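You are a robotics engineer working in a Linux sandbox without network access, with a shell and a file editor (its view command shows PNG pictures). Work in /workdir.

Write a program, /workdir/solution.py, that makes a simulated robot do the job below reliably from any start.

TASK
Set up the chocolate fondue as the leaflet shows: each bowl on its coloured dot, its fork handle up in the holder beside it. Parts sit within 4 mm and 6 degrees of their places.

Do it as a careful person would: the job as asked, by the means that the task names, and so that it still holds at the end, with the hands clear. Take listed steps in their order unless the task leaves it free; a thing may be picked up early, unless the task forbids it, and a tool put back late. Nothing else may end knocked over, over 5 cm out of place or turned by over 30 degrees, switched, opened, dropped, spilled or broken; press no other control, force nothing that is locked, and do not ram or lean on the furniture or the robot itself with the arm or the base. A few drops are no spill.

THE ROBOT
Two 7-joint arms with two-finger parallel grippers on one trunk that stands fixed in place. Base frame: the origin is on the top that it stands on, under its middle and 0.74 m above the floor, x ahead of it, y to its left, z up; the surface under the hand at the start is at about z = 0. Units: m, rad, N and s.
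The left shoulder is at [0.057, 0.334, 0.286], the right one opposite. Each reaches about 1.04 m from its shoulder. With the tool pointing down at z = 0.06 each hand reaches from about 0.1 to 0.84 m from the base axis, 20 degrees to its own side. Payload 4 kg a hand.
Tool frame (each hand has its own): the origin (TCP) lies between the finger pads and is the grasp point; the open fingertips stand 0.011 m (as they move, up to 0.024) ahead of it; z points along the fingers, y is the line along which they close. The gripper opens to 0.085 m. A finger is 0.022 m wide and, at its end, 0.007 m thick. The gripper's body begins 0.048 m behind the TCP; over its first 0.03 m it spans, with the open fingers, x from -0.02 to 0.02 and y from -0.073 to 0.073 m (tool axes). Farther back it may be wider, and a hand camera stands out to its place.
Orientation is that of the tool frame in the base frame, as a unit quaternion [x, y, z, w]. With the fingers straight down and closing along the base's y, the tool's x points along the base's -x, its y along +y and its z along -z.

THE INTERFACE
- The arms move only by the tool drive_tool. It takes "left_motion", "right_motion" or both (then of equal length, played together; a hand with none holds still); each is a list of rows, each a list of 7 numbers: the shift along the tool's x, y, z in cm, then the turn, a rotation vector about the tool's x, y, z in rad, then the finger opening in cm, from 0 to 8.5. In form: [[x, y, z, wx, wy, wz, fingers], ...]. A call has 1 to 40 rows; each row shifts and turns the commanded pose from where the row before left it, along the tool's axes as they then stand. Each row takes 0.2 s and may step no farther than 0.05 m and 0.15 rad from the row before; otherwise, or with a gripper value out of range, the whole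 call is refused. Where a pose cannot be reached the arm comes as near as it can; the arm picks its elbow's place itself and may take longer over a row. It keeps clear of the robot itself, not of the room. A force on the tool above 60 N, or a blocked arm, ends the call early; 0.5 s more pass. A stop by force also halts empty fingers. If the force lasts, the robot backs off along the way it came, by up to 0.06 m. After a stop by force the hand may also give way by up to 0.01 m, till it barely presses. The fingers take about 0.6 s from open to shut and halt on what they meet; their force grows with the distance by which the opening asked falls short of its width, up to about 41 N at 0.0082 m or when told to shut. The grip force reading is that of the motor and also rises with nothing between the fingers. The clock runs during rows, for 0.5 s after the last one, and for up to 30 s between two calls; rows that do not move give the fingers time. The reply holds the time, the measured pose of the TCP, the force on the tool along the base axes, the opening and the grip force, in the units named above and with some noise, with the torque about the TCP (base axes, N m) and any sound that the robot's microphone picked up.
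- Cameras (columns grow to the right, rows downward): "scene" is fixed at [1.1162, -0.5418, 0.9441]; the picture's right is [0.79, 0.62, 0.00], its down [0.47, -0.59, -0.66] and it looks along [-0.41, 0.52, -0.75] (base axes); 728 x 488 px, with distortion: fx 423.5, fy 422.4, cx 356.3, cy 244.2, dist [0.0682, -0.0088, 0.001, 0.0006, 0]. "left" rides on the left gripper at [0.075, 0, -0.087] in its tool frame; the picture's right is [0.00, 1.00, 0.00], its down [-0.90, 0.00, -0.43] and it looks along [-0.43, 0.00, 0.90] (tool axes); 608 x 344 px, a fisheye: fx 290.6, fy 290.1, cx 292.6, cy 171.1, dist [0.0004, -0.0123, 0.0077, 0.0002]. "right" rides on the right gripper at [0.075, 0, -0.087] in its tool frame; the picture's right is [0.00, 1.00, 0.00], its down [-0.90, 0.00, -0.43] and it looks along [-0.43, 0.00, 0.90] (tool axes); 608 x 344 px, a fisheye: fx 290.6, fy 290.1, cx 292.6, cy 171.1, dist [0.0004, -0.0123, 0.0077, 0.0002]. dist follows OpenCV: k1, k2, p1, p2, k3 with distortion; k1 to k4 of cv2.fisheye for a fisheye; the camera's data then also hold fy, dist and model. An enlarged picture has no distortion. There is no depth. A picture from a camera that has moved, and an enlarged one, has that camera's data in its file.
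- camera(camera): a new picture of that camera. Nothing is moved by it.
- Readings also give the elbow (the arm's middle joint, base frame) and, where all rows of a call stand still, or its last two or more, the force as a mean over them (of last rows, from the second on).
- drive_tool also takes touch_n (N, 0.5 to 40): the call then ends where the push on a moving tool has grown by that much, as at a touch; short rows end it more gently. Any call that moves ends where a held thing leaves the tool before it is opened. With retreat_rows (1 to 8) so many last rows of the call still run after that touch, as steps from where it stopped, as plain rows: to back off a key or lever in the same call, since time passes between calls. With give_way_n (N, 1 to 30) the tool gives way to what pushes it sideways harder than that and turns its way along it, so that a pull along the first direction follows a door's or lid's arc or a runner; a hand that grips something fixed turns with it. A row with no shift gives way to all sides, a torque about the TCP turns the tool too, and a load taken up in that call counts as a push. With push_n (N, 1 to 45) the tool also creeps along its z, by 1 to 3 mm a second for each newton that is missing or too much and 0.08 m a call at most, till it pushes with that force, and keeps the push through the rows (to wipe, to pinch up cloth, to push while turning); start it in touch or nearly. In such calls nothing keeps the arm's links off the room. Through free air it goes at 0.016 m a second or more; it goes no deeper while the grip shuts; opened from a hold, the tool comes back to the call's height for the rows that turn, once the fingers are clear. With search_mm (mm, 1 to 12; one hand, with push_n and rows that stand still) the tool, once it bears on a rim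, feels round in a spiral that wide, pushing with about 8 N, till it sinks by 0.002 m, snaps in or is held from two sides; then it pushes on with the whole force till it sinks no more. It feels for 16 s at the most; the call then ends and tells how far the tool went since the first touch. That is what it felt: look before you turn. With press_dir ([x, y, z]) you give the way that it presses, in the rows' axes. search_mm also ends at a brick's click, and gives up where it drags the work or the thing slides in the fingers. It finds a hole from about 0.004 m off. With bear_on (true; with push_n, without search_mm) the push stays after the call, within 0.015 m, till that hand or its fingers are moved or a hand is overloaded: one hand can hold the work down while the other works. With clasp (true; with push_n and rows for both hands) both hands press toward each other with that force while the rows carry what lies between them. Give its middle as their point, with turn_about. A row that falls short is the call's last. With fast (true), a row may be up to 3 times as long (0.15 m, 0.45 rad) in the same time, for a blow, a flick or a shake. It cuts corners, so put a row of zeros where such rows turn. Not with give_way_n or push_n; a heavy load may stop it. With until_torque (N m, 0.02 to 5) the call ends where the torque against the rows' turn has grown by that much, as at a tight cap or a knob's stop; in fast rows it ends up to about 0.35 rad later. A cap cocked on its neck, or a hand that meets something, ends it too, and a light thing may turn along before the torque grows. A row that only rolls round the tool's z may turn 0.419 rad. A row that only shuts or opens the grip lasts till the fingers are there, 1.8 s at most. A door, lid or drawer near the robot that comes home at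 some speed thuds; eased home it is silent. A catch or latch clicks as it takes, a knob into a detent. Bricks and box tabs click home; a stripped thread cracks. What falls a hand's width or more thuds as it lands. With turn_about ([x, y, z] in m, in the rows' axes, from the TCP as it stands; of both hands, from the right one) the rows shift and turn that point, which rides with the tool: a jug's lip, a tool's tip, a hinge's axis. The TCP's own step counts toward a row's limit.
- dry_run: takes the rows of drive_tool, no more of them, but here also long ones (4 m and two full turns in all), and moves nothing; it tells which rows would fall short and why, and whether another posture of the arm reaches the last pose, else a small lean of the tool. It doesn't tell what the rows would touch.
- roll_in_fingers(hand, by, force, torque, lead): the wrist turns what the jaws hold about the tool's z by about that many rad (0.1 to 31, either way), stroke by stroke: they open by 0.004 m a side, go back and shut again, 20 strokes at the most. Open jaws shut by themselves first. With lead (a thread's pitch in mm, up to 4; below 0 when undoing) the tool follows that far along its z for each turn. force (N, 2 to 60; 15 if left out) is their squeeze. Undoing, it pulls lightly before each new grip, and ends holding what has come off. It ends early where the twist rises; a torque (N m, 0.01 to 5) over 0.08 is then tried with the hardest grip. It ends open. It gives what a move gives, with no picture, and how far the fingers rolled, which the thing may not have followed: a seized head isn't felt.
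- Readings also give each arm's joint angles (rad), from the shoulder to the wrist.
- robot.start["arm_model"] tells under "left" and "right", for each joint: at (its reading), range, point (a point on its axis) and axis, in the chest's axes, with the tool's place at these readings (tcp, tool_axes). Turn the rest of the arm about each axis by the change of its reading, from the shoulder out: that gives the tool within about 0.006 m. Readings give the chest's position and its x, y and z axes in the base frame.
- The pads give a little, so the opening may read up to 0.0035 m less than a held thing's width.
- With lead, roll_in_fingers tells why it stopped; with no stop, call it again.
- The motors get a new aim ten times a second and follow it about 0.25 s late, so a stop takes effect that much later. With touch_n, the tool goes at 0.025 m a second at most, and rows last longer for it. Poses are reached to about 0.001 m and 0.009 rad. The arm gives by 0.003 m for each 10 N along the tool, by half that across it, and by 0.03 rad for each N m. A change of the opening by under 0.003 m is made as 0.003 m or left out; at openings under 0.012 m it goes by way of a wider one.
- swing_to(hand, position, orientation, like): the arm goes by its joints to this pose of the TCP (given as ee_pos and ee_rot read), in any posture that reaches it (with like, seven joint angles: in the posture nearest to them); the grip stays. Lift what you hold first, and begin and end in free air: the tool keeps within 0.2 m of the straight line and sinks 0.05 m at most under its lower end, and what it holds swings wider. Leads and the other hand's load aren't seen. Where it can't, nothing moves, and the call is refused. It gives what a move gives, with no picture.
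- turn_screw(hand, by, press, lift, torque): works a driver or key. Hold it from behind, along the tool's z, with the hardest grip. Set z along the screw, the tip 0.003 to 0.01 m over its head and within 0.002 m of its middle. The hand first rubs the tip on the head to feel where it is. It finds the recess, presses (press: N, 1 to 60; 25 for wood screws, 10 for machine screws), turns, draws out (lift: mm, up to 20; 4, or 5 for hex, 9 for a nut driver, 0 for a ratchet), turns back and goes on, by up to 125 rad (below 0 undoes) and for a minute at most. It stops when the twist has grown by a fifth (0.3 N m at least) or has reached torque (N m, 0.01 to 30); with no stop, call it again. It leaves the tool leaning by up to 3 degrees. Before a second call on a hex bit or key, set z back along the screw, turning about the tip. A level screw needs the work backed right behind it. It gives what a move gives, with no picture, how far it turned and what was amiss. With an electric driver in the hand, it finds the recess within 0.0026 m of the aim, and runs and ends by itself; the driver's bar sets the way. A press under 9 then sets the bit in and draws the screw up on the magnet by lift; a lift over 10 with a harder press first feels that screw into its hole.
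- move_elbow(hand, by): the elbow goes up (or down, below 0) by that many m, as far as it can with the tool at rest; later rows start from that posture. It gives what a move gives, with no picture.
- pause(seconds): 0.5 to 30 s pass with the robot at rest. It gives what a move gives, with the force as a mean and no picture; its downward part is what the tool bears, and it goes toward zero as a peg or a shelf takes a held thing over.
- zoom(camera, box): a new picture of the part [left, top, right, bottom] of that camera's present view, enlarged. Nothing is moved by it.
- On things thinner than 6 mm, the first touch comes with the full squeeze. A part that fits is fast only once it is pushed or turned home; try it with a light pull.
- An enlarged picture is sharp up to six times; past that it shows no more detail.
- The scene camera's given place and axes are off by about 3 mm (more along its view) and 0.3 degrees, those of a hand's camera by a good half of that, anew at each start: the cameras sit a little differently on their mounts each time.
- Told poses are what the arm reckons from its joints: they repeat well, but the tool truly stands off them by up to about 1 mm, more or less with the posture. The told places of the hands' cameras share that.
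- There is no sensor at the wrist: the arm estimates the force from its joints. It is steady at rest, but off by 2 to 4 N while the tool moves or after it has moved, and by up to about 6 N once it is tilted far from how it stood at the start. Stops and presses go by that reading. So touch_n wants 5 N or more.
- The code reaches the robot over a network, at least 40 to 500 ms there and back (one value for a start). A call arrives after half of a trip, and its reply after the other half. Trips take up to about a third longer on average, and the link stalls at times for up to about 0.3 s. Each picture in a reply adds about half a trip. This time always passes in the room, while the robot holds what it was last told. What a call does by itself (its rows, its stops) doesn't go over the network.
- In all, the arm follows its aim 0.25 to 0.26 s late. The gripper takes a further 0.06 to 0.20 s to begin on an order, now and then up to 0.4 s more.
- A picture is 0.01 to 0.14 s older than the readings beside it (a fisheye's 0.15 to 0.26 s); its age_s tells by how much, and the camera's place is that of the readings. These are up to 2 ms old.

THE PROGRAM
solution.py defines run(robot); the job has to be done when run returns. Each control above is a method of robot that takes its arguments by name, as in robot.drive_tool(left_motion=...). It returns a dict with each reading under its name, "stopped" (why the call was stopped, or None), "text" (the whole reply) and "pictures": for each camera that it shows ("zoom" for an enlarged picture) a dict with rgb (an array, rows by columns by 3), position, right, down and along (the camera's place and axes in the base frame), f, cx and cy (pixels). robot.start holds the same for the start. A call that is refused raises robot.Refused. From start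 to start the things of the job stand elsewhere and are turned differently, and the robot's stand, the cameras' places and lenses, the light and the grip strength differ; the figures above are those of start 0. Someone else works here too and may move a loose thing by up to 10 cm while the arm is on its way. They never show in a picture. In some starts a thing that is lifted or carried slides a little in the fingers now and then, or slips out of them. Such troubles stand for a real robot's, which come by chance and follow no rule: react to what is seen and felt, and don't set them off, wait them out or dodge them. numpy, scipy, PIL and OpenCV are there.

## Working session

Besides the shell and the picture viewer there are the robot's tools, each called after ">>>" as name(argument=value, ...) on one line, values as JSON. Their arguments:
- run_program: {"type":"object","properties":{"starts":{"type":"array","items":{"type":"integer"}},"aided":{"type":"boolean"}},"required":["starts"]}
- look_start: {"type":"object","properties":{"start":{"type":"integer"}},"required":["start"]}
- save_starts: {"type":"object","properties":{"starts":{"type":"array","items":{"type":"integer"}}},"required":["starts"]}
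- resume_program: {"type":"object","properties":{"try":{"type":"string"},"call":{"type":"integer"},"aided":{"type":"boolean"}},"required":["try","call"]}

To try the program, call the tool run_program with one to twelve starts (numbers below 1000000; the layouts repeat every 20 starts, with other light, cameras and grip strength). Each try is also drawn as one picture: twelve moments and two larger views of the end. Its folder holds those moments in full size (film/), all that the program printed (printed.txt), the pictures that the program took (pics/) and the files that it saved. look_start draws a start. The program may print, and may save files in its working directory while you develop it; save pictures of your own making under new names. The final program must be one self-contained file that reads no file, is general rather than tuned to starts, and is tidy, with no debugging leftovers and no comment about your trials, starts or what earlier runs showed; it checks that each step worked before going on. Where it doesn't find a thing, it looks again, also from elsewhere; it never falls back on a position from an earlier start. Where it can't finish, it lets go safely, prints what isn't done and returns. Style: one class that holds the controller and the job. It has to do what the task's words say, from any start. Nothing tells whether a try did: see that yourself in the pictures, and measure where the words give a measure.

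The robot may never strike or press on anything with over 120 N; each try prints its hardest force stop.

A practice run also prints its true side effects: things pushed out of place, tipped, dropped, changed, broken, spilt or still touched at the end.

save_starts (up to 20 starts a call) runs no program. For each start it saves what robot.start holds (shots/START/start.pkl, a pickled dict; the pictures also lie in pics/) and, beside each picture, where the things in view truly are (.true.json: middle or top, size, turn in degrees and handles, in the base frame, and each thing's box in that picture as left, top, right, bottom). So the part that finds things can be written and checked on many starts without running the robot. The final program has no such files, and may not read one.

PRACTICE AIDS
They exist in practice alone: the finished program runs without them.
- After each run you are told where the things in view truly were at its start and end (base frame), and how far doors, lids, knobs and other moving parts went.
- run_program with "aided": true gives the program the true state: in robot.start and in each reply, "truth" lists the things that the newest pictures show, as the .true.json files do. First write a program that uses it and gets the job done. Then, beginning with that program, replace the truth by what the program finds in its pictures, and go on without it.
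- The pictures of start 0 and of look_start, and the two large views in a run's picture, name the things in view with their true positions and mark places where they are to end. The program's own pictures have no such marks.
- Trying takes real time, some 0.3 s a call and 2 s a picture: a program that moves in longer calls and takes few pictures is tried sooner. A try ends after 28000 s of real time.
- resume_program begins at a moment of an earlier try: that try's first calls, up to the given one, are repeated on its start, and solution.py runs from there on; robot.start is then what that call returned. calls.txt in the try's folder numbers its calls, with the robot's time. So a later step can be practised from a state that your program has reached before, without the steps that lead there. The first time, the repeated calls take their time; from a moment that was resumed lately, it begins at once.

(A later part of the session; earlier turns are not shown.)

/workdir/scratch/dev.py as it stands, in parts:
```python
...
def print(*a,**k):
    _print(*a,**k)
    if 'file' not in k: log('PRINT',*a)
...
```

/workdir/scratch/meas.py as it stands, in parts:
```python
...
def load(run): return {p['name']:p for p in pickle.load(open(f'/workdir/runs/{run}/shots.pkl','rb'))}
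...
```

```bash
cd /workdir && cat src/b_vision.py
```

```text
# ---------------------------------------------------------------- pictures

EDGE_BINS = 10
EDGE_ANGLE_WEIGHT = 3.0
# Hue (degrees), its width, and the least strength of each colour, in log ratios to the grey table.
HUES = {"red": (3, 15, 0.55), "pink": (25, 16, 0.25), "green": (-143, 30, 0.25), "blue": (125, 30, 0.25),
        "yellow": (-82, 12, 0.7), "wood": (-58, 16, 0.3), "cream": (-58, 35, 0.06)}


def pixels(view, points):
    """Where points, given in the camera's axes, show in its picture."""
    x, y, z = points[..., 0], points[..., 1], np.maximum(points[..., 2], 0.005)
    k = view.get("dist")
    if view.get("model") == "fisheye":
        r = np.hypot(x, y) + 1e-12
        t = np.arctan2(r, z)
        scale = t * np.polyval([*k[::-1], 1], t * t) / r
        u, v = x * scale, y * scale
    else:
        u, v = x / z, y / z
        if k is not None:
            r2 = np.minimum(u * u + v * v, 2.0)
            scale = 1 + r2 * (k[0] + r2 * (k[1] + r2 * k[4]))
            u, v = (u * scale + 2 * k[2] * u * v + k[3] * (r2 + 2 * u * u),
                    v * scale + 2 * k[3] * u * v + k[2] * (r2 + 2 * v * v))
    return np.stack([view["cx"] + view["f"] * u, view["cy"] + view.get("fy", view["f"]) * v], -1)


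def told_pose(picture):
    return axes_pose(picture["position"], [picture["right"], picture["down"], picture["along"]])


def colour_ratios(rgb):
    smooth = cv2.GaussianBlur(rgb.astype(np.float32), (0, 0), 1.0) + 4
    return np.log(smooth[..., 0] / smooth[..., 1]), np.log(smooth[..., 2] / smooth[..., 1]), smooth.mean(-1)


def colour_cast(rgb):
    red, blue, light = colour_ratios(rgb)
    grey = (abs(red) < 0.2) & (abs(blue) < 0.25) & (light > 70) & (light < 235)
    return (np.median(red[grey]), np.median(blue[grey])) if grey.mean() > 0.03 else (0.04, -0.07)


def likeness(view, colour):
    """For each pixel, how much it looks like the colour, from 0 to 1."""
    maps = view["maps"]
    if "ratios" not in maps:
        maps["ratios"] = colour_ratios(view["rgb"])
    if colour not in maps:
        red, blue, light = maps["ratios"]
        red, blue = red - view["cast"][0], blue - view["cast"][1]
        strength = np.hypot(red, blue)
        usual = np.median(light[view["free"]])
        if colour == "black":
            like = np.clip((0.95 - light / usual) / 0.4, 0, 1) * np.clip((0.5 - strength) / 0.25, 0, 1)
        else:
            hue, width, least = HUES[colour]
            off = (np.degrees(np.arctan2(blue, red)) - hue + 180) % 360 - 180
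            like = np.exp(-0.5 * (off / width) ** 4) * np.clip(2.5 * strength / least - 1.5, 0, 1)
            if colour == "cream":
                like *= np.clip((0.55 - strength) / 0.2, 0, 1) * np.clip(2.5 * light / usual - 1.5, 0, 1)
        maps[colour] = like.astype(np.float32)
    return maps[colour]


def edge_key(places, angles):
    return np.concatenate([places, EDGE_ANGLE_WEIGHT * np.stack([np.cos(2 * angles), np.sin(2 * angles)], -1)], -1)


def edges_of(view):
    """The picture's edges: a search tree of their places and directions, and distance maps by direction."""
    maps = view["maps"]
    if "edges" not in maps:
        smooth = cv2.GaussianBlur(view["rgb"].astype(np.float32), (0, 0), view["blur"])
        gx, gy = cv2.Scharr(smooth, -1, 1, 0) / 32, cv2.Scharr(smooth, -1, 0, 1) / 32
        xx, xy, yy = (gx * gx).sum(-1), (gx * gy).sum(-1), (gy * gy).sum(-1)
        size = np.sqrt(np.hypot(xx - yy, 2 * xy))
        angle = 0.5 * np.arctan2(2 * xy, xx - yy)
        least = np.maximum(0.016 * (smooth.mean(-1) + 25), 2.6 * np.median(size))
        rows, cols = np.indices(size.shape, dtype=np.float32)
        ahead, behind = (cv2.remap(size, cols + s * np.cos(angle), rows + s * np.sin(angle), cv2.INTER_LINEAR,
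                                   borderMode=cv2.BORDER_REPLICATE) for s in (1, -1))
        crest = (size > ahead) & (size >= behind) & (size > least) & view["free"]
        _, labels, stats, _ = cv2.connectedComponentsWithStats(crest.astype(np.uint8))
        crest &= stats[labels, cv2.CC_STAT_AREA] >= 7
        crest[0, 0] = True
        nudge = 0.5 * (ahead - behind)[crest] / np.maximum((2 * size - ahead - behind)[crest], 1e-6)
        found = angle[crest]
        places = np.stack([cols[crest] + nudge * np.cos(found), rows[crest] + nudge * np.sin(found)], 1)
        distances = []
        for middle in np.arange(EDGE_BINS) * np.pi / EDGE_BINS:
            alike = crest & (abs(np.cos(angle - middle)) > np.cos(0.36))
            distances.append(cv2.distanceTransform((~alike).astype(np.uint8), cv2.DIST_L2, 3))
        maps["edges"] = cKDTree(edge_key(places, found)), np.array(distances)
    return maps["edges"]


def cells(view, places):
    """Row and column of picture places, and whether they are in the picture and not behind the own hand."""
    height, width = view["free"].shape
    cols, rows = np.rint(np.clip(places, -5, 5000)).astype(int).T
    inside = (cols > 1) & (cols < width - 2) & (rows > 1) & (rows < height - 2)
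    rows, cols = (rows * inside).T, (cols * inside).T
    return rows, cols, inside.T & view["free"][rows, cols]


def outline(shape, view, relative):
    """The outline of a shape at poses in the camera's axes.

    Gives its points, their places, normal directions and metres per pixel, and which face the camera.
    """
    eye = invert(relative)[:, None, :3, 3]
    edges, walls = shape["edges"], shape["walls"]
    sight = eye - edges[:, :3]
    facing = np.maximum((sight * edges[:, 6:9]).sum(-1), (sight * edges[:, 9:]).sum(-1)) > 0
    off = eye[..., :2] - walls[:, :2]
    share = walls[:, 3] / np.maximum(length(off), 1e-6)
    bearing = np.arctan2(off[..., 1], off[..., 0]) + walls[:, 4] * np.arccos(np.minimum(share, 1))
    sides = walls[:, :3] + walls[:, 3:4] * np.stack([np.cos(bearing), np.sin(bearing), 0 * bearing], -1)
    points = np.concatenate([np.broadcast_to(edges[:, :3], sight.shape), sides], 1)
    ways = np.vstack([edges[:, 3:6], np.tile([0, 0, 1.0], (len(walls), 1))])
    seen = apply(relative, points)
    places = pixels(view, seen)
    way = pixels(view, apply(relative, points + 0.3 * MM * ways)) - places
    angles = np.arctan2(way[..., 0], -way[..., 1])
    return points, places, angles, np.maximum(seen[..., 2], 0.02) / view["f"], np.hstack([facing, share < 0.9])


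def paint_score(shape, view, poses):
    """How well the colours in the picture agree with the shape at each pose."""
    relative = invert(view["pose"]) @ poses
    score = 0.0
    for colour, points, weight in shape["spots"]:
        rows, cols, visible = cells(view, pixels(view, apply(relative, points)))
        shown = np.maximum(visible.sum(1), 0.5 * len(points))
        score = score + weight * (likeness(view, colour)[rows, cols] * visible).sum(1) / shown
    return score


def edge_score(shape, view, poses, slack=0.0):
    """The share of the shape's outline in view that lies on edges of the picture, and the share in view."""
    _, places, angles, scale, facing = outline(shape, view, invert(view["pose"]) @ poses)
    rows, cols, visible = cells(view, places)
    visible &= facing & view.get("in_sight", True)
    bins = np.rint(angles * EDGE_BINS / np.pi).astype(int) % EDGE_BINS
    off = edges_of(view)[1][bins, rows, cols] / np.maximum(max(slack, 0.3 * MM) / scale, 1.5)
    count = visible.sum(1)
    on_edge = (np.exp(-0.5 * off * off) * visible).sum(1)
    return on_edge / np.maximum(count, 0.3 * facing.sum(1) + 1), count / (facing.sum(1) + 1)


def moved(base, pivot, change):
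    return pivot @ rigid(change[..., :3], change[..., 3:6]) @ invert(pivot) @ base


def settle(shape, views, base, pivot, change, spread, reach):
    """Draw the shape onto the nearest edges, from several starts at once.

    A change is a shift and a turn in the pivot's axes; six more numbers move the camera on its
    mount. The spread tells how large each of them is expected to be, with 0 for those that are fixed.
    """
    free = np.flatnonzero(spread)
    probes = np.vstack([np.zeros(len(spread)), 1e-5 * np.eye(len(spread))[free]])
    change = change.copy()
    for gate in np.r_[np.geomspace(max(reach, 0.4 * MM), 0.3 * MM, 8), [0.3 * MM] * 3]:
        trials = change + probes[:, None]
        poses = moved(base, pivot, trials)
        mount = rigid(trials[..., 6:9], trials[..., 9:]) if len(spread) > 6 else np.eye(4)
        matrix = np.tile(np.diag(spread[free] ** -2.0), (len(change), 1, 1))
        pull = -change[:, free] / spread[free] ** 2
        for view in views:
            relative = invert(view["pose"] @ mount) @ poses
            points, places, angles, scale, facing = outline(shape, view, relative[0])
            tree = edges_of(view)[0]
            nearest = tree.data[tree.query(edge_key(np.clip(places, -999, 4999), angles))[1]]
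            normal = np.stack([np.cos(angles), np.sin(angles)], -1) * scale[..., None]
            off = ((nearest[..., :2] - places) * normal).sum(-1)
            width = np.maximum(gate, 1.1 * scale)
            alike = length(nearest[..., 2:] - edge_key(places, angles)[..., 2:]) < EDGE_ANGLE_WEIGHT
            near = length(nearest[..., :2] - places) * scale < 2.5 * width
            visible = cells(view, places)[2] & facing & view.get("in_sight", True)
            weight = (visible & alike & near) / (1 + (2 * off / width) ** 2) ** 2
            weight = weight / (0.5 * width) ** 2 * 20 / len(points[0])
            slope = ((pixels(view, apply(relative[1:], points)) - places) * normal).sum(-1) / 1e-5
            matrix += np.einsum("ikp,kp,jkp->kij", slope, weight, slope)
            pull += np.einsum("ikp,kp->ki", slope, weight * off)
        change[:, free] += np.linalg.solve(matrix, pull[..., None])[..., 0]
    return change


def rate(shape, views, poses, slack=0.0):
    """Edge agreement, colour agreement and share in view of poses, over several pictures."""
    edge, shown = np.array([edge_score(shape, view, poses, slack) for view in views]).transpose(1, 0, 2)
    paint = np.array([paint_score(shape, view, poses) for view in views])
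    weight = (shown + 1e-3) / (shown + 1e-3).sum(0)
    return (edge * weight).sum(0), (paint * weight).sum(0), shown.max(0)


def middle_of(shape, pose):
    return pose[..., :3, 3] + shape["middle"] * pose[..., :3, 2]


def leeway(shape, pose, level, height, tilt, heading):
    """The spread of a resting thing's pose in its own axes."""
    upward = pose[2, :3] ** 2
    turns = (tilt + (heading - tilt) * upward) * [1, 1, not shape["round"]]
    return np.r_[level + (height - level) * upward, turns]


def fit(shape, views, guess, spread, pivot=None):
    """The pose near a guess that agrees best with the pictures: a coarse round, then a fine one about the best."""
    spread = np.asarray(spread, float)
    pivot = guess @ along(2, shape["middle"]) if pivot is None else pivot
    random, best = np.random.default_rng(0), np.zeros(6)
    for size in (spread, np.minimum(spread, [0.002] * 3 + [0.04] * 3)):
        reach = max(0.3 * size[:3].max(), 0.015 * size[3:].max(), 0.7 * MM)
        tries = 4000 if reach > 2 * MM else 600
        changes = random.normal(size=(tries, 6)) * size * np.where(np.arange(tries) < tries / 3, 0.35, 1)[:, None]
        changes = best + changes
        edge, paint, _ = rate(shape, views, moved(guess, pivot, changes), 0.6 * reach)
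        starts = np.vstack([best, changes[np.argsort(-edge - 0.4 * paint)[:13]]])
        changes = np.vstack([best, settle(shape, views, guess, pivot, starts, spread, reach)])
        edge, paint, shown = rate(shape, views, moved(guess, pivot, changes))
        score = edge + 0.4 * paint - 0.003 * ((changes / np.maximum(spread, 1e-9)) ** 2).sum(1)
        top = 1 + np.argmax(score[1:])
        best = changes[top]
    return dict(pose=moved(guess, pivot, best), edge=edge[top], paint=paint[top], shown=shown[top], score=score[top])


def is_seen(find):
    return find["edge"] > 0.55 and find["paint"] > 0.3 and find["shown"] > 0.3


def scan(shape, view, rest, turns, point, half=0.22):
    """Search around a point for a shape in a resting pose, turned any of some ways; likely poses, best first."""
    step = float(np.clip(0.06 * (shape["high"] - shape["low"])[:2].min(), 4 * MM, 10 * MM))
    ticks = np.arange(-half, half + step / 2, step)
    grid = np.stack(np.meshgrid(point[0] + ticks, point[1] + ticks, [0.0]), -1).reshape(-1, 3)
    centre = middle_of(shape, rest)
    rest = rigid([-centre[0], -centre[1], 0]) @ rest
    grid = grid[cells(view, pixels(view, apply(invert(view["pose"]), grid + [0, 0, centre[2]])))[2]]
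    pool, paints = [], []
    for turned in about(2, turns) @ rest:
        poses = np.tile(turned, (len(grid), 1, 1))
        poses[:, :3, 3] += grid
        paint = paint_score(shape, view, poses)
        keep = np.argsort(-paint)[:3000 // len(turns) + 40]
        pool.append(poses[keep[paint[keep] > 0.15]])
        paints.append(paint[keep[paint[keep] > 0.15]])
    pool, paints = np.concatenate(pool), np.concatenate(paints)
    if not len(pool):
        return []
    pool = pool[np.argsort(-edge_score(shape, view, pool, 0.6 * step)[0] - 0.6 * paints)]
    starts = distinct(shape, pool[:600], 1.9 * step, 40)
    pivots = rigid(middle_of(shape, starts))
    spread = np.array([0.01, 0.01, 0.002, 0.003, 0.003, 0.1])
    poses = moved(starts, pivots, settle(shape, [view], starts, pivots, np.zeros((len(starts), 6)), spread, step))
    edge, paint, _ = rate(shape, [view], poses)
    order = np.argsort(-edge - 0.4 * paint)
    order = order[(edge[order] > 0.3) & (paint[order] > 0.15)]
    return distinct(shape, poses[order], 0.02, 4, any_turn=True)


def distinct(shape, poses, gap, most, any_turn=False):
    """The first poses of a ranking that differ from all before them."""
    kept = []
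    while len(poses) and len(kept) < most:
        kept.append(poses[0])
        far = length(middle_of(shape, poses) - middle_of(shape, poses[0])) > gap
        poses = poses[far | ((apart(poses, poses[0])[1] > 0.3) & (not any_turn))]
    return np.array(kept)


def fit_mount(views, boards):
    """The board's pose and the camera's error on its mount, from the board's pose in each of several pictures."""
    rows = [np.c_[np.eye(3), -view["pose"][:3, :3]] for view in views] + [np.eye(6)[2:3], 0.1 * np.eye(6)[3:]]
    values = [board[:3, 3] for board in boards] + [[0.0], np.zeros(3)]
    centre, shift = np.linalg.lstsq(np.vstack(rows), np.concatenate(values), rcond=None)[0].reshape(2, 3)
    level = rigid([*centre[:2], 0], [0, 0, np.arctan2(*np.mean(boards, 0)[1::-1, 0])])
    spread = np.array([0.003, 0.003, 0.0005, 0.002, 0.002, 0.01] + [0.002] * 3 + [0.004] * 3)
    change = settle(BOARD, views, level, level, np.r_[np.zeros(6), shift, np.zeros(3)][None], spread, 0.0015)[0]
    return moved(level, level, change), rigid(change[6:9], change[9:])
```

```bash
cd /workdir && cat src/a_shapes.py; cat scratch/dev.py; cat scratch/vt.py
```

```text
"""Set up the chocolate fondue in the leaflet's order: tealight, legs, ring, pot, bowls, forks.

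Every thing is found by fitting its outline to the edges in a picture. The hand cameras are
calibrated on the board first. Each part is looked at before it is gripped, measured again in the
fingers above its place, lowered by touch, and checked after it is let go.
Poses are 4 x 4 matrices; lengths are in metres, except in the shape tables, which use millimetres.
"""
import itertools

import cv2
import numpy as np
from scipy.spatial import cKDTree
from scipy.spatial.transform import Rotation

MM = 0.001
HANDS = ("left", "right")
SIDE = {"left": 1.0, "right": -1.0}
OTHER = {"left": "right", "right": "left"}


# ---------------------------------------------------------------- rigid motions

def rigid(shift=(0, 0, 0), turn=(0, 0, 0)):
    """Pose(s) from a shift and a rotation vector."""
    shift, turn = np.broadcast_arrays(np.asarray(shift, float), np.asarray(turn, float))
    pose = np.zeros(shift.shape[:-1] + (4, 4))
    axes = Rotation.from_rotvec(turn.reshape(-1, 3).copy()).as_matrix()
    pose[..., :3, :3] = axes.reshape(shift.shape + (3,))
    pose[..., :3, 3] = shift
    pose[..., 3, 3] = 1
    return pose


def axes_pose(origin, axes):
    """The pose with this origin and these x, y and z axes."""
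    return rigid(origin, Rotation.from_matrix(np.transpose(axes)).as_rotvec())


def about(axis, angle):
    """Turn(s) about axis 0, 1 or 2."""
    return rigid(turn=np.multiply.outer(angle, np.eye(3)[axis]))


def along(axis, length):
    """Shift(s) along axis 0, 1 or 2."""
    return rigid(np.multiply.outer(length, np.eye(3)[axis]))


def invert(pose):
    back = np.zeros_like(pose)
    back[..., :3, :3] = np.swapaxes(pose[..., :3, :3], -1, -2)
    back[..., :3, 3] = -np.einsum("...ji,...j->...i", pose[..., :3, :3], pose[..., :3, 3])
    back[..., 3, 3] = 1
    return back


def apply(pose, points):
    return points @ np.swapaxes(pose[..., :3, :3], -1, -2) + pose[..., None, :3, 3]


def turn_of(pose):
    vectors = Rotation.from_matrix(pose[..., :3, :3].reshape(-1, 3, 3)).as_rotvec()
    return vectors.reshape(pose.shape[:-2] + (3,))


def length(vectors):
    return np.sqrt((vectors * vectors).sum(-1))


def apart(a, b):
    """Distance and angle between poses."""
    return length(a[..., :3, 3] - b[..., :3, 3]), length(turn_of(invert(a) @ b))


def refined(path):
    """A path of poses with each step cut in three."""
    steps = invert(path[:-1]) @ path[1:]
    third = rigid(steps[:, :3, 3] / 3, turn_of(steps) / 3)
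    between = np.stack([path[:-1], path[:-1] @ third, path[:-1] @ third @ third], 1)
    return np.concatenate([between.reshape(-1, 4, 4), path[-1:]])


def wrap(angle):
    return (angle + np.pi) % (2 * np.pi) - np.pi


def pointing(origin, direction):
    """A pose at an origin with its z along a direction."""
    return rigid(origin, lean_of(direction, 1.0))


def lean_of(direction, sign=-1.0):
    """The shortest turn from the vertical (down or up, by the sign) to a direction."""
    side = np.cross([0, 0, sign], direction)
    return side / (length(side) + 1e-12) * np.arctan2(length(side), sign * direction[2])


def full_turn(count):
    return np.arange(count) * 2 * np.pi / count


DOWN = about(1, np.pi)


# ---------------------------------------------------------------- shapes
# A shape has its z along its axis and its origin in the middle of its foot. It consists of
#   edges:  rows of point, direction and the normals of the two faces that meet there,
#   walls:  rows of x, y, z, radius and side, for the outline of round walls,
#   spots:  rows of colour, points and weight: where a colour shows (or, below 0, does not),
#   tubes:  x, y, inner and outer radius, lower and upper z; and boxes: middle and half sizes.

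def circle(r, z, count, x=0.0, y=0.0):
    angles = full_turn(count) + 0.05
    return np.stack([x + r * np.cos(angles), y + r * np.sin(angles), np.full(count, float(z))], 1)


def rim(r, z, count, x=0.0, y=0.0, face=1, wall=1):
    """A round edge between a face (1 up, -1 down, 0 hidden) and a wall (1 outer, -1 inner, 0 hidden)."""
    out = circle(1, 0, count)
    return np.hstack([circle(r, z, count, x, y) * MM, np.cross([0, 0, 1], out),
                      np.tile([0, 0, face], (count, 1)), wall * out])


def border(half_x, half_y, z, count, x=0.0, y=0.0):
    """The four upper edges of a box."""
    rows = []
    for out, side in ((np.array([1, 0, 0]), np.array([0, 1, 0])), (np.array([0, 1, 0]), np.array([1, 0, 0]))):
        for sign in (-1, 1):
            for share in np.linspace(-0.88, 0.88, count):
                point = (sign * out + share * side) * [half_x, half_y, 0] + [x, y, z]
                rows.append([*point * MM, *side, 0, 0, 1, 0, 0, 0])
    return np.array(rows)


def wall(r, low, high, count, x=0.0, y=0.0):
    return np.array([[x * MM, y * MM, z * MM, r * MM, side]
                     for z in np.linspace(low, high, count) for side in (-1, 1)])


def rod(low, high, count, x=0.0, y=0.0):
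    return np.array([[x, y, z] for z in np.linspace(low, high, count)])


def make_solid(tubes=(), boxes=()):
    tubes, boxes = (np.array(rows, float).reshape(-1, 6) * MM for rows in (tubes, boxes))
    x, y, _, r, low, high = tubes.T
    corners = np.vstack([boxes[:, :3] - boxes[:, 3:], boxes[:, :3] + boxes[:, 3:],
                         np.stack([x - r, y - r, low], 1), np.stack([x + r, y + r, high], 1)])
    return dict(tubes=tubes, boxes=boxes, low=corners.min(0), high=corners.max(0))


def make_shape(edges, spots, walls=(), tubes=(), boxes=(), middle=0.0, round_=False):
    return dict(make_solid(tubes, boxes), edges=np.vstack(edges), walls=np.vstack([np.zeros((0, 5)), *walls]),
                spots=[(colour, np.array(points) * MM, weight) for colour, points, weight in spots],
                middle=middle * MM, round=round_)


BOARD_TOP = 18
DOTS = {"green": (-40, -112), "red": (40, -112), "yellow": (-40, 112), "blue": (40, 112)}
HOLDERS = {colour: (76 * np.sign(x), 70 * np.sign(y)) for colour, (x, y) in DOTS.items()}
SOCKETS = [(55.4 * np.cos(a), 55.4 * np.sin(a)) for a in full_turn(3) + np.pi]
LEG_CUPS = [(77.5, y) for y in (12, 59, 106)]

BOARD = make_shape(
    edges=[rim(23, 24, 24), rim(20.2, 22.5, 16, wall=0), border(94.75, 149.75, 15.5, 8)]
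    + [rim(r, z, 20, *at, wall=0) for at in DOTS.values() for r, z in ((12, 18), (26, 23))]
    + [rim(r, z, 14, *at, wall=0) for at in SOCKETS for r, z in ((9.5, 34), (6.4, 32.5))]
    + [rim(r, z, 14, *at, wall=0) for at in HOLDERS.values() for r, z in ((8, 63), (4.9, 61.4))],
    walls=[wall(7.9, 28, 56, 4, *at) for at in HOLDERS.values()],
    spots=[(colour, circle(6, 18, 3, *at), 0.25) for colour, at in DOTS.items()],
    tubes=[(0, 0, 19.5, 23, 0, 24)] + [(*at, 22.5, 26, 0, 23) for at in DOTS.values()]
    + [(*at, 6.4, 9.5, 0, 34) for at in SOCKETS] + [(*at, 5, 8, 0, 63) for at in HOLDERS.values()],
    boxes=[(0, 0, 9, 95, 150, 9)], middle=18)


def tray_shape(edges, tubes=(), boxes=()):
    rims = [(s * 110, 0, 7, 2.5, 135, 8) for s in (-1, 1)] + [(0, s * 132.5, 7, 112.5, 2.5, 8) for s in (-1, 1)]
    floor = [(x, y, 5) for x in (-95, -30, 30, 95) for y in (-120, -40, 40, 120)]
    around = [(x, y, 0) for x in (-130, 130) for y in (-100, 0, 100)]
    return make_shape(edges=[border(112.5, 135, 12, 12), border(108.5, 131, 14, 12), *edges], tubes=tubes,
                      spots=[("wood", floor, 1), ("wood", around, -0.5)],
                      boxes=[(0, 0, 0, 112.5, 135, 5), *rims, *boxes], middle=13)


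POT_TRAY = tray_shape([rim(10, 25, 10, *at) for at in LEG_CUPS], tubes=[(*at, 6.8, 10, 0, 25) for at in LEG_CUPS])
FORK_TRAY = tray_shape([border(4, 56, 20, 10, x, -65)[:20] for x in (-30, 52)],
                       boxes=[(x, -65, 12, 4, 56, 12) for x in (-30, 52)])

TEALIGHT = make_shape(
    edges=[rim(18.1, 14.1, 40, wall=0), rim(19.2, 14.1, 40), rim(19, 0, 16, face=-1)],
    spots=[("pink", circle(13, 14, 8), 1), ("pink", circle(26, 14, 8), -0.7)],
    tubes=[(0, 0, 0, 19, 0, 15)], middle=10, round_=True)

LEG = make_shape(
    edges=[rim(6, 74.8, 20), rim(4, 85.6, 14), rim(6, 1, 24, face=-1)],
    walls=[wall(6, 4, 73, 24), wall(4, 78, 85, 4)],
    spots=[("black", rod(25, 68, 7), 1), ("black", rod(82, 86, 2), -0.2),
           ("black", np.vstack([circle(16, z, 4) for z in (40, 60)]), -0.6)],
    tubes=[(0, 0, 0, 6, 0, 75), (0, 0, 0, 4, 75, 87)], middle=50, round_=True)

RING = make_shape(
    edges=[rim(48.5, 9, 48), rim(42.5, 9, 48, wall=0), rim(48.5, 0, 36, face=0), rim(42.5, 0, 36, face=0, wall=-1)]
    + [rim(7.85, 9, 18, *at) for at in SOCKETS] + [rim(4.85, 8, 10, *at, wall=0) for at in SOCKETS],
    spots=[("black", circle(45.3, 7, 12), 0.7), ("black", circle(33, 7, 6), -0.7),
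           ("black", np.vstack([circle(5.5, 7, 3, *at) for at in SOCKETS]), 0.3)],
    tubes=[(0, 0, 42.3, 48.3, 0, 9)] + [(*at, 4.6, 7.7, 0, 9) for at in SOCKETS], middle=7)

POT = make_shape(
    edges=[rim(46.85, 60.4, 56), rim(42.8, 60.4, 56, wall=0), rim(46.9, 28.4, 32, face=-1)],
    walls=[wall(46.9, 32, 57, 5)],
    spots=[("cream", circle(45, 61, 10), 0.6), ("cream", circle(36, 52, 6), 0.4)],
    tubes=[(0, 0, 43, 47, 28, 61), (0, 0, 0, 41, 0, 30)], middle=50, round_=True)


def bowl_shape(colour):
    return make_shape(
        edges=[rim(27.8, 34.4, 48), rim(24.8, 34.4, 48, wall=0), rim(26.9, 11.9, 28, face=-1)],
        walls=[wall(27.6, 18, 32, 4)],
        spots=[(colour, circle(26, 34, 10), 1), (colour, circle(40, 30, 8), -0.5)],
        tubes=[(0, 0, 0, 28, 0, 35)], middle=28, round_=True)


def fork_shape(colour):
    return make_shape(
        edges=[rim(4, 97.6, 20, face=-1), rim(4.4, 170.4, 20)],
        walls=[wall(6, 104, 166, 16), wall(1.7, 33, 93, 18)],
        spots=[(colour, rod(100, 167, 8), 1), (colour, np.vstack([rod(84, 90, 2), rod(178, 184, 2)]), -0.5),
               (colour, np.vstack([circle(15, z, 4) for z in (115, 150)]), -0.4)],
        tubes=[(0, 0, 0, 6, 96, 171), (0, 0, 0, 1.8, 30, 96), (0, 0, 0, 3.7, 0, 31)], middle=130, round_=True)
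import pickle, time, traceback, copy
STOP_AFTER=None; ONLY=None
LOG=open('log.txt','w'); VIEWS=[]; MEAS=[]; TRUTH={}; NOW=[0]; CALLS=[0]; T0=time.time()
def log(*a): print('%6.1f #%d'%(NOW[0],CALLS[0]),*a,file=LOG,flush=True)
def r_(x,n=1): return np.round(np.asarray(x,float),n).tolist()
class Spy:
    def __init__(s,r): s.r=r; s.start=r.start; s.Refused=r.Refused
    def __getattr__(s,k):
        def f(**kw):
            CALLS[0]+=1
            try: rep=getattr(s.r,k)(**kw)
            except s.r.Refused as e: log('REFUSED',k,str(e)[:200]); CALLS[0]-=0; raise
            NOW[0]=rep.get('time_s',NOW[0])
            if rep.get('truth'): TRUTH['last']=rep['truth']
            if rep.get('stopped'): log('   stopped:',rep['stopped'][:110])
            for l in rep['text'].split('\n'):
                if any(w in l for w in ('sound','heard','thud','short','microphone')): log('   TEXT',l[:200])
            s.last=rep; return rep
        return f
def truth_err(name,pose):
    key={'board':'fondue board','tealight':'tealight','ring':'pot ring','pot':'fondue pot'}.get(name) or ('black leg' if 'leg' in name else name.replace(' bowl',' dip bowl').replace(' fork',' fondue fork'))
    sh=SHAPES[name]; c=apply(pose,((sh['low']+sh['high'])/2)[None])[0]
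    ts=[t for t in TRUTH.get('last',[]) if key in t['name']]
    if not ts: return ''
    t=min(ts,key=lambda t:length(np.array(t['centre'])-c)); return 'err%s tilt %s'%(r_((c-t['centre'])*1000),t['tilt'])
def wrapm(name,after=None,before=None):
    f=getattr(Fondue,name)
    def g(self,*a,**k):
        if before: before(self,*a,**k)
        t=time.process_time(); r=f(self,*a,**k)
        if after: after(self,r,time.process_time()-t,*a,**k)
        return r
    setattr(Fondue,name,g)
def _pic(self,v,dt,hand,*a,**k):
    v['id']=len(VIEWS); d={k:x for k,x in v.items() if k not in('maps','free')}; d.update(width=self.width[hand],mount=self.mount[hand],tool=dict(self.tool),truth=TRUTH.get('last'),call=CALLS[0]); VIEWS.append(d)
wrapm('picture',_pic)
def _meas(self,r,dt,name,views,guess,spread,pivot=None):
    d=invert(guess)@r['pose']; MEAS.append(dict(name=name,views=[v['id'] for v in views],guess=guess,spread=spread,pivot=pivot,result=r,pose=dict(self.pose)))
    log('  m%d'%(len(MEAS)-1),name,[v['id'] for v in views],'e%.2f p%.2f s%.2f'%(r['edge'],r['paint'],r['shown']),'d',r_((r['pose'][:3,3]-guess[:3,3])*1000),r_(np.degrees(turn_of(r['pose']@invert(guess)))),truth_err(name,r['pose']))
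wrapm('measure',_meas)
wrapm('spot',lambda self,r,dt,name,*a,**k: log(' spot',name,r,'%.1fs'%dt,r and r_(self.pose[name][:3,3]*1000)))
wrapm('calibrate',lambda self,r,dt,h: log('calib',h,r_((invert(self.told_mount[h])@self.mount[h])[:3,3]*1000,2),r_(np.degrees(turn_of(invert(self.told_mount[h])@self.mount[h])),2),r_(self.pose['board'][:3,3]*1000),r_(np.degrees(turn_of(self.pose['board'])),2)))
def _drive(self,r,dt,h,path,**k):
    e=path[-1]@invert(self.tool[h]); log('   drive',h[0],len(path),k or '',r_(self.tool[h][:3,3]*1000,0),'err',r_((self.tool[h][:3,3]-path[-1][:3,3])*1000),'%.3f'%length(turn_of(e)),'w%.1f'%(self.width[h]*1000),'F',self.robot.last[h+'_contact_force'],r_(self.angles[h]) if len(path)>14 and not k else '')
wrapm('drive',_drive)
wrapm('raise_elbow',lambda self,r,dt,h: log('   elbow',h,r_(self.angles[h],2)))
wrapm('plan_pick',lambda self,r,dt,h,n,room: log(' plan',h,n,'%.1fs'%dt,r and ('lean',r_(np.degrees(np.arccos(-r[0][2,2]))),'x',r_((self.pose[n]@r[0])[:3,0],2))))
for _n in ('install','find','put','check','take','set_down'): wrapm(_n,None,(lambda _n: lambda self,*a: log(_n.upper(),*a))(_n))
wrapm('is_placed',lambda self,r,dt,n: self.misfit(n)[0]<.02 and log(' placed',n,r,'%.1fmm %.1fdeg'%(self.misfit(n)[0]*1000,np.degrees(self.misfit(n)[1])),true_fit(n,self)))
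def true_fit(name,job):
    key={'tealight':'tealight','ring':'pot ring','pot':'fondue pot'}.get(name) or ('black leg' if 'leg' in name else name.replace(' bowl',' dip bowl').replace(' fork',' fondue fork'))
    c=apply(job.place_of(name)[0],np.array([[0,0,SHAPES[name]['high'][2]/2]]))[0]
    ts=[t for t in TRUTH.get('last',[]) if key in t['name']]
    if not ts: return ''
    t=min(ts,key=lambda t:length(np.array(t['centre'])-c)); return 'TRUE %.1fmm %sdeg'%(1000*length(t['centre']-c),t['tilt'])
_print=print
def print(*a,**k):
    _print(*a,**k)
    if 'file' not in k: log('PRINT',*a)
def run(robot):
    job=Fondue(Spy(robot))
    try:
        if STOP_AFTER=='ready': job.get_ready()
        else:
            if ONLY:
                for n in list(PARTS):
                    if not any(o in n for o in ONLY): PARTS[n]['needs']=['never']
            job.work()
    except Exception: print(traceback.format_exc()[-900:])
    finally:
        for v in VIEWS: v['rgb']=cv2.imencode('.png',v['rgb'])[1]
        pickle.dump(dict(views=VIEWS,meas=MEAS,pose=job.pose),open('dev.pkl','wb')); log('real',time.time()-T0,'cpu',time.process_time())
import sys,time,pickle,glob; sys.path.insert(0,'/workdir/scratch')
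from meas import sheet
exec(''.join(open(f'/workdir/src/{n}.py').read() for n in ['a_shapes','b_vision','c_body','d_parts','e_job']))
def loadrun(n,s='*'):
    D=pickle.load(open(glob.glob(f'/workdir/runs/{n:03d}_start{s}/dev.pkl')[0],'rb'))
    for v in D['views']:
        v['rgb']=cv2.imdecode(v['rgb'],1); v['maps']={}; v['free']=hand_mask(v,v['width'],v['mount'])
    return D
def draw(v,items,edges=True,scale=1,crop=None):
    im=v['rgb'].copy(); im[~v['free']]=im[~v['free']]//2+np.array([0,0,70],'u1')
    if scale!=1: im=cv2.resize(im,None,fx=scale,fy=scale,interpolation=cv2.INTER_AREA if scale<1 else cv2.INTER_CUBIC)
    if edges:
        d=(edges_of(v)[0].data[:,:2]+.5)*scale-.5; d=np.clip(np.rint(d).astype(int),0,np.array(im.shape[1::-1])-1); im[d[:,1],d[:,0]]=(255,255,255)
    for sh,pose in items:
        _,u,a,s,f=outline(sh,v,(invert(v['pose'])@pose)[None])
        for q in u[0][f[0]]:
            if abs(q).max()<3000: cv2.circle(im,tuple(np.rint((q+.5)*scale-.5).astype(int)),1,(255,0,255),-1)
    if crop: im=im[int(crop[1]*scale):int(crop[3]*scale),int(crop[0]*scale):int(crop[2]*scale)]
    return im
def show(n,r,frame=np.eye(4)):
    P=invert(frame)@r['pose']; print(n,np.round(P[:3,3]*1000,2),np.round(np.degrees(turn_of(P)),2),'e%.2f p%.2f s%.2f'%(r['edge'],r['paint'],r['shown']))
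def mshow(D,ids,out='/workdir/scratch/a.png',cols=3,edges=False,scale=1):
    ims=[]
    for i in ids:
        m=D['meas'][i]
        for k in m['views']: ims.append(draw(D['views'][k],[(SHAPES[m['name']],m['result']['pose'])],edges,scale))
    sheet(ims,out,min(cols,len(ims)))
def ortho(v,frame,z,half,s):
    g=np.arange(-half,half,s); X=np.stack(np.broadcast_arrays(g[:,None],g[None,:],z),-1).reshape(-1,3)
    u=pixels(v,apply(invert(v['pose'])@frame,X)).reshape(len(g),len(g),2).astype('f4')
    im=cv2.remap(v['rgb'],u[...,0],u[...,1],cv2.INTER_CUBIC)
    for k in np.arange(-.2,.21,.02):
        x=int(round((k+half)/s))
        if 0<=x<len(g): col=(255,0,0) if abs(k)<1e-6 else (0,255,255) if abs(round(k*100))==10 else (0,120,255); im[::5,x]=col; im[x,::5]=col
    return im
def dims(pairs,build,A,B,top=5,sig=.5):
    """pairs: (view,pose); build(a,b)->shape rows"""
    S=np.zeros((len(A),len(B)))
    for i,a in enumerate(A):
        for j,b in enumerate(B):
            rows=build(a,b); sh=make_shape(edges=[rows] if rows.shape[1]==12 else [np.zeros((0,12))],walls=[rows] if rows.shape[1]==5 else [],spots=[],tubes=[(0,0,0,1,0,1)])
            tot=n=0
            for v,p in pairs:
                _,u,ang,sc,f=outline(sh,v,(invert(v['pose'])@p)[None]); ok=cells(v,u)[2]&f
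                if not ok.any(): continue
                t=edges_of(v)[0]; q=t.data[t.query(edge_key(u[ok],ang[ok]))[1]]; nrm=np.stack([np.cos(ang[ok]),np.sin(ang[ok])],-1)
                off=((q[:,:2]-u[ok])*nrm).sum(1); good=(length(q[:,:2]-u[ok])<2.5)&(length(q[:,2:]-edge_key(u[ok],ang[ok])[:,2:])<2.5)
                tot+=(np.exp(-.5*(off/sig)**2)*good).sum(); n+=ok.sum()
            S[i,j]=tot/max(n,1)
    from scipy.ndimage import maximum_filter
    m=(S==maximum_filter(S,5)); idx=np.argwhere(m); idx=idx[np.argsort(-S[m])][:top]
    return [(round(float(A[i]),2),round(float(B[j]),2),round(S[i,j],2)) for i,j in idx]
```

```bash
cd /workdir && cat scratch/forkexp.py; cat scratch/mk.py scratch/lg.sh scratch/fx.sh; ls runs; grep -n "" runs/019_start11/log.txt | awk -F'[: ]+' '$2>=1120 || $3>=1120' | grep -v "drive\|elbow" | head -60 | cut -c1-200
```

```text
def run(robot):
    st=robot.start; S={}
    def note(r):
        S['T']=rigid(r['left_ee_pos'],Rotation.from_quat(r['left_ee_rot']).as_rotvec()); S['r']=r
    note(st); T=S['T']; ahead=T[:3,2]*[1,1,0]; ahead/=length(ahead); side=np.cross([0,0,1],ahead); A=np.array([ahead,side,[0,0,1]])
    def drive(path,op,**k):
        steps=invert(np.concatenate([S['T'][None],path[:-1]]))@path
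        rows=np.c_[100*steps[:,:3,3],turn_of(steps),np.full(len(path),op)]
        r=robot.drive_tool(left_motion=rows.tolist(),**k); note(r); print(' d',np.round(A@(S['T']-T)[:3,3]*1000,1),np.round(np.degrees(A@turn_of(S['T']@invert(T))),1),np.round(A@r['left_contact_force'],1),r['left_grip_width'],(r['stopped'] or '')[:18])
    def look(tag):
        r=robot.camera(camera='scene')
        for t in r.get('truth',[]):
            if 'red fondue fork' in t['name']: print(tag,np.round(A@(np.array(t['centre'])-[.556,-.080,0])*1000,1),t['tilt'],t['yaw'],t['foot_top_z'])
    foot=T[:3,3]+0.0185*T[:3,2]; foot[2]=0.026
    def at(f,s,up,tilt): return rigid(foot+A.T@[f*MM,s*MM,(up-8)*MM],np.radians(tilt)*side)@rigid(-foot)@T
    def go(f,s,up,tilt,op=0,pace=.003,**k): drive(stretch(S['T'],at(f,s,up,tilt),pace),op,**k)
    def still(op,n=1,**k): drive(np.tile(S['T'],(n,1,1)),op,**k)
    def back(op): drive(stretch(S['T'],S['T']@along(2,-0.045),0.012),op)
    exec(SCRIPT)
import sys
src=''.join(open(f'/workdir/src/{n}.py').read() for n in ['a_shapes','b_vision','c_body','d_parts'])
open('/workdir/solution.py','w').write(src+'\n'+sys.argv[2]+'\n'+open('/workdir/scratch/'+sys.argv[1]).read())
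for d in "$@"; do echo "== $d"; grep -h "PRINT\|placed\|FIND\|SET_DOWN\|REFUSED\|real\|TEXT\|left the tool" runs/$d/log.txt | cut -c1-130; done
python3 scratch/mk.py forkexp.py "SCRIPT='''go($1,0,4,$2); go($1,0,-5,$2,touch_n=8); drive((along(2,-${3:-0.0015})@S['T'])[None],0); look('held'); still(${4:-1.5}); look('open'); still(3.0); look('open2')'''"
002_start0
003_start0
004_start0
005_start0
006_start0
007_start0
008_start0
009_start0
010_start0
011_start1
011_start14
012_start1
013_start1
014_start1
015_start1
016_start1
017_start1
018_start1
019_start11
019_start2
887:1128.2 #538   m230 board [103, 104, 105] e0.45 p0.33 s0.24 d [-0.0, -1.4, -0.3] [-0.0, -0.0, 0.0] err[0.0, -1.8, -0.9] tilt 0
888:1128.2 #538   m231 board [103, 104, 105] e0.45 p0.33 s0.24 d [-0.0, -1.5, -0.3] [-0.0, -0.0, 0.0] err[0.0, -1.9, -0.9] tilt 0
889:1128.2 #538   m232 yellow fork [103, 104, 105] e0.76 p0.83 s0.97 d [-0.3, 0.7, 0.6] [0.3, 0.1, -0.0] err[-0.4, -1.0, -0.3] tilt 2
890:1128.2 #538  placed yellow fork True 3.0mm 2.6deg TRUE 3.2mm 2deg
895:1146.3 #544   m233 board [106, 107] e0.65 p0.72 s0.40 d [-1.5, 0.5, -0.0] [0.0, 0.0, -0.0] err[-1.5, -1.3, -1.0] tilt 0
896:1146.3 #544   m234 board [106, 107] e0.65 p0.72 s0.40 d [-1.8, 0.9, -0.0] [0.0, 0.0, -0.1] err[-1.8, -0.9, -0.9] tilt 0
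897:1146.3 #544   m235 yellow bowl [106, 107] e0.05 p0.21 s0.99 d [-0.4, -0.2, 1.9] [0.0, -0.0, 0.0] err[-3.2, -24.1, -19.5] tilt 0
898:1146.3 #544   m236 yellow bowl [106, 107] e0.31 p0.59 s0.99 d [-1.9, 17.2, 2.4] [-3.0, 0.9, -0.0] err[-4.5, -6.4, -19.0] tilt 0
899:1146.3 #544   m237 yellow bowl [106, 107] e0.12 p0.42 s0.92 d [-0.6, -5.2, 0.5] [0.6, -0.4, 0.0] err[-5.1, -11.8, -21.0] tilt 0
900:1146.3 #544   m238 blue bowl [106, 107] e0.12 p0.23 s0.93 d [0.0, 0.2, 1.8] [-0.0, -0.0, -0.0] err[0.6, -22.9, -19.7] tilt 0
901:1146.3 #544   m239 blue bowl [106, 107] e0.28 p0.53 s0.93 d [1.4, 15.8, 3.3] [-3.2, 1.3, -0.0] err[2.3, -7.1, -18.2] tilt 0
902:1146.3 #544   m240 blue bowl [106, 107] e0.12 p0.41 s0.92 d [0.0, -5.4, -0.1] [0.7, -0.6, 0.0] err[2.3, -12.7, -20.9] tilt 0
903:1146.3 #544   m241 red bowl [106, 107] e0.07 p0.05 s0.71 d [-0.3, 0.7, 1.7] [-0.1, 0.0, 0.0] err[-0.5, 21.6, -19.3] tilt 0
904:1146.3 #544   m242 red bowl [106, 107] e0.24 p0.35 s0.71 d [0.5, -16.5, 4.4] [3.9, 0.3, -0.0] err[0.4, 4.0, -16.6] tilt 0
905:1146.3 #544   m243 red bowl [106, 107] e0.16 p0.13 s0.97 d [0.1, 5.5, -0.7] [-0.8, -0.1, -0.0] err[0.5, 9.7, -19.9] tilt 0
906:1146.3 #544   m244 yellow fork [106, 107] e0.62 p0.49 s0.99 d [0.7, -1.3, -0.2] [-0.0, 0.1, 0.0] err[-0.9, -1.7, -0.5] tilt 2
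907:1146.3 #544   m245 yellow fork [106, 107] e0.58 p0.60 s0.99 d [-3.4, -1.9, 1.4] [-0.3, 1.2, 0.0] err[-3.4, -2.0, 1.0] tilt 2
908:1146.3 #544   m246 green bowl [106, 107] e0.15 p0.14 s0.77 d [0.4, -0.2, 2.0] [0.0, 0.1, -0.0] err[-2.9, 19.9, -19.1] tilt 0
909:1146.3 #544   m247 green bowl [106, 107] e0.28 p0.47 s0.77 d [3.1, -17.9, 3.6] [4.1, -0.2, 0.0] err[-0.3, 1.7, -17.5] tilt 0
910:1146.3 #544   m248 green bowl [106, 107] e0.16 p0.31 s0.97 d [1.0, 6.0, -0.3] [-0.8, 0.1, -0.0] err[0.7, 7.8, -20.3] tilt 0
911:1146.3 #544   m249 blue fork [106, 107] e0.67 p0.80 s0.99 d [-0.5, 0.0, -0.4] [-0.2, 0.3, 0.0] err[-1.1, -0.6, -0.4] tilt 0
912:1146.3 #544   m250 blue fork [106, 107] e0.69 p0.74 s0.99 d [-0.8, 0.5, -0.2] [0.4, 0.0, 0.0] err[-1.8, -1.0, -0.3] tilt 0
913:1146.3 #544   m251 pot [106, 107] e0.15 p0.54 s0.98 d [0.4, 0.2, 10.8] [-0.0, 0.1, -0.0] err[-0.2, 1.1, -42.1] tilt 0
914:1146.3 #544   m252 pot [106, 107] e0.24 p0.72 s0.98 d [8.1, 7.5, 11.5] [-1.4, 1.7, -0.0] err[8.0, 8.7, -41.5] tilt 0
915:1146.3 #544   m253 pot [106, 107] e0.16 p0.46 s0.71 d [0.4, -2.6, 3.5] [0.3, -0.8, 0.0] err[8.4, 6.1, -42.4] tilt 0
916:1146.3 #544 INSTALL pot
917:1146.3 #544 TAKE pot
921:1157.0 #546  plan left pot 0.8s None
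923:1158.8 #547  plan left pot 0.8s None
925:1158.8 #547  plan right pot 0.8s None
927:1158.8 #547  plan right pot 0.8s None
928:1158.8 #547 PRINT pot: there is no room to grip the pot
929:1158.8 #547 INSTALL pot
930:1158.8 #547 TAKE pot
932:1162.2 #548  plan left pot 0.9s None
934:1163.9 #549  plan left pot 0.9s None
936:1163.9 #549  plan right pot 0.8s None
938:1163.9 #549  plan right pot 0.8s None
939:1163.9 #549 PRINT pot: there is no room to grip the pot
940:1163.9 #549 INSTALL pot
941:1163.9 #549 TAKE pot
943:1167.4 #550  plan left pot 0.9s None
945:1169.1 #551  plan left pot 0.9s None
947:1169.1 #551  plan right pot 0.8s None
949:1169.1 #551  plan right pot 0.8s None
950:1169.1 #551 PRINT pot: there is no room to grip the pot
951:1169.1 #551 INSTALL pot
952:1169.1 #551 TAKE pot
954:1172.6 #552  plan left pot 0.8s None
956:1174.3 #553  plan left pot 0.8s None
958:1174.3 #553  plan right pot 0.8s None
960:1174.3 #553  plan right pot 0.8s None
961:1174.3 #553 PRINT pot: there is no room to grip the pot
962:1174.3 #553 INSTALL pot
963:1174.3 #553 TAKE pot
965:1177.8 #554  plan left pot 0.8s None
967:1179.5 #555  plan left pot 0.8s None
969:1179.5 #555  plan right pot 0.8s None
971:1179.5 #555  plan right pot 0.8s None
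972:1179.5 #555 PRINT pot: there is no room to grip the pot
```

```bash
cd /workdir && cat > scratch/t1.py <<'E'
from vt import *
for s in (11,2):
    D=pickle.load(open(f'/workdir/runs/019_start{s}/dev.pkl','rb'))
    for i,m in enumerate(D['meas']):
        if m['name']=='board' and i%6==0 or 'green fork'==m['name'] and i%6==0:
            R=m['result']['pose'][:3,:3]; print(s,i,m['name'],'%.1e'%abs(R.T@R-np.eye(3)).max(),end=' | ')
    print()
E
cd scratch && python3 t1.py
```

```text
11 0 board 2.2e-16 | 11 18 green fork 1.1e-15 | 11 72 board 3.8e-13 | 11 78 board 3.4e-12 | 11 84 board 3.1e-11 | 11 96 board 2.5e-09 | 11 108 board 7.5e-09 | 11 126 board 6.1e-07 | 11 132 board 1.8e-06 | 11 156 board 1.5e-04 | 11 162 green fork 2.1e-13 | 11 168 green fork 6.4e-12 | 11 174 board 1.2e-02 | 11 180 green fork 3.1e-09 | 11 186 green fork 5.6e-08 | 11 192 green fork 1.7e-06 | 11 204 board 1.8e-15 | 11 210 board 1.6e-15 | 11 216 board 5.1e-15 | 11 228 board 4.6e-14 | 11 234 board 1.4e-13 | 11 288 green fork 4.5e-05 | 11 294 board 1.2e-12 | 11 300 board 3.7e-12 | 
2 0 board 4.4e-16 | 2 18 green fork 3.3e-16 | 2 36 board 4.4e-15 | 2 60 board 1.3e-15 | 2 114 board 2.0e-08 | 2 138 board 5.3e-07 | 2 246 board 1.4e-05 | 2 264 board 1.3e-04 | 2 270 board 1.3e-04 | 2 276 board 1.2e-03 | 2 288 green fork 6.4e-02 | 
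```

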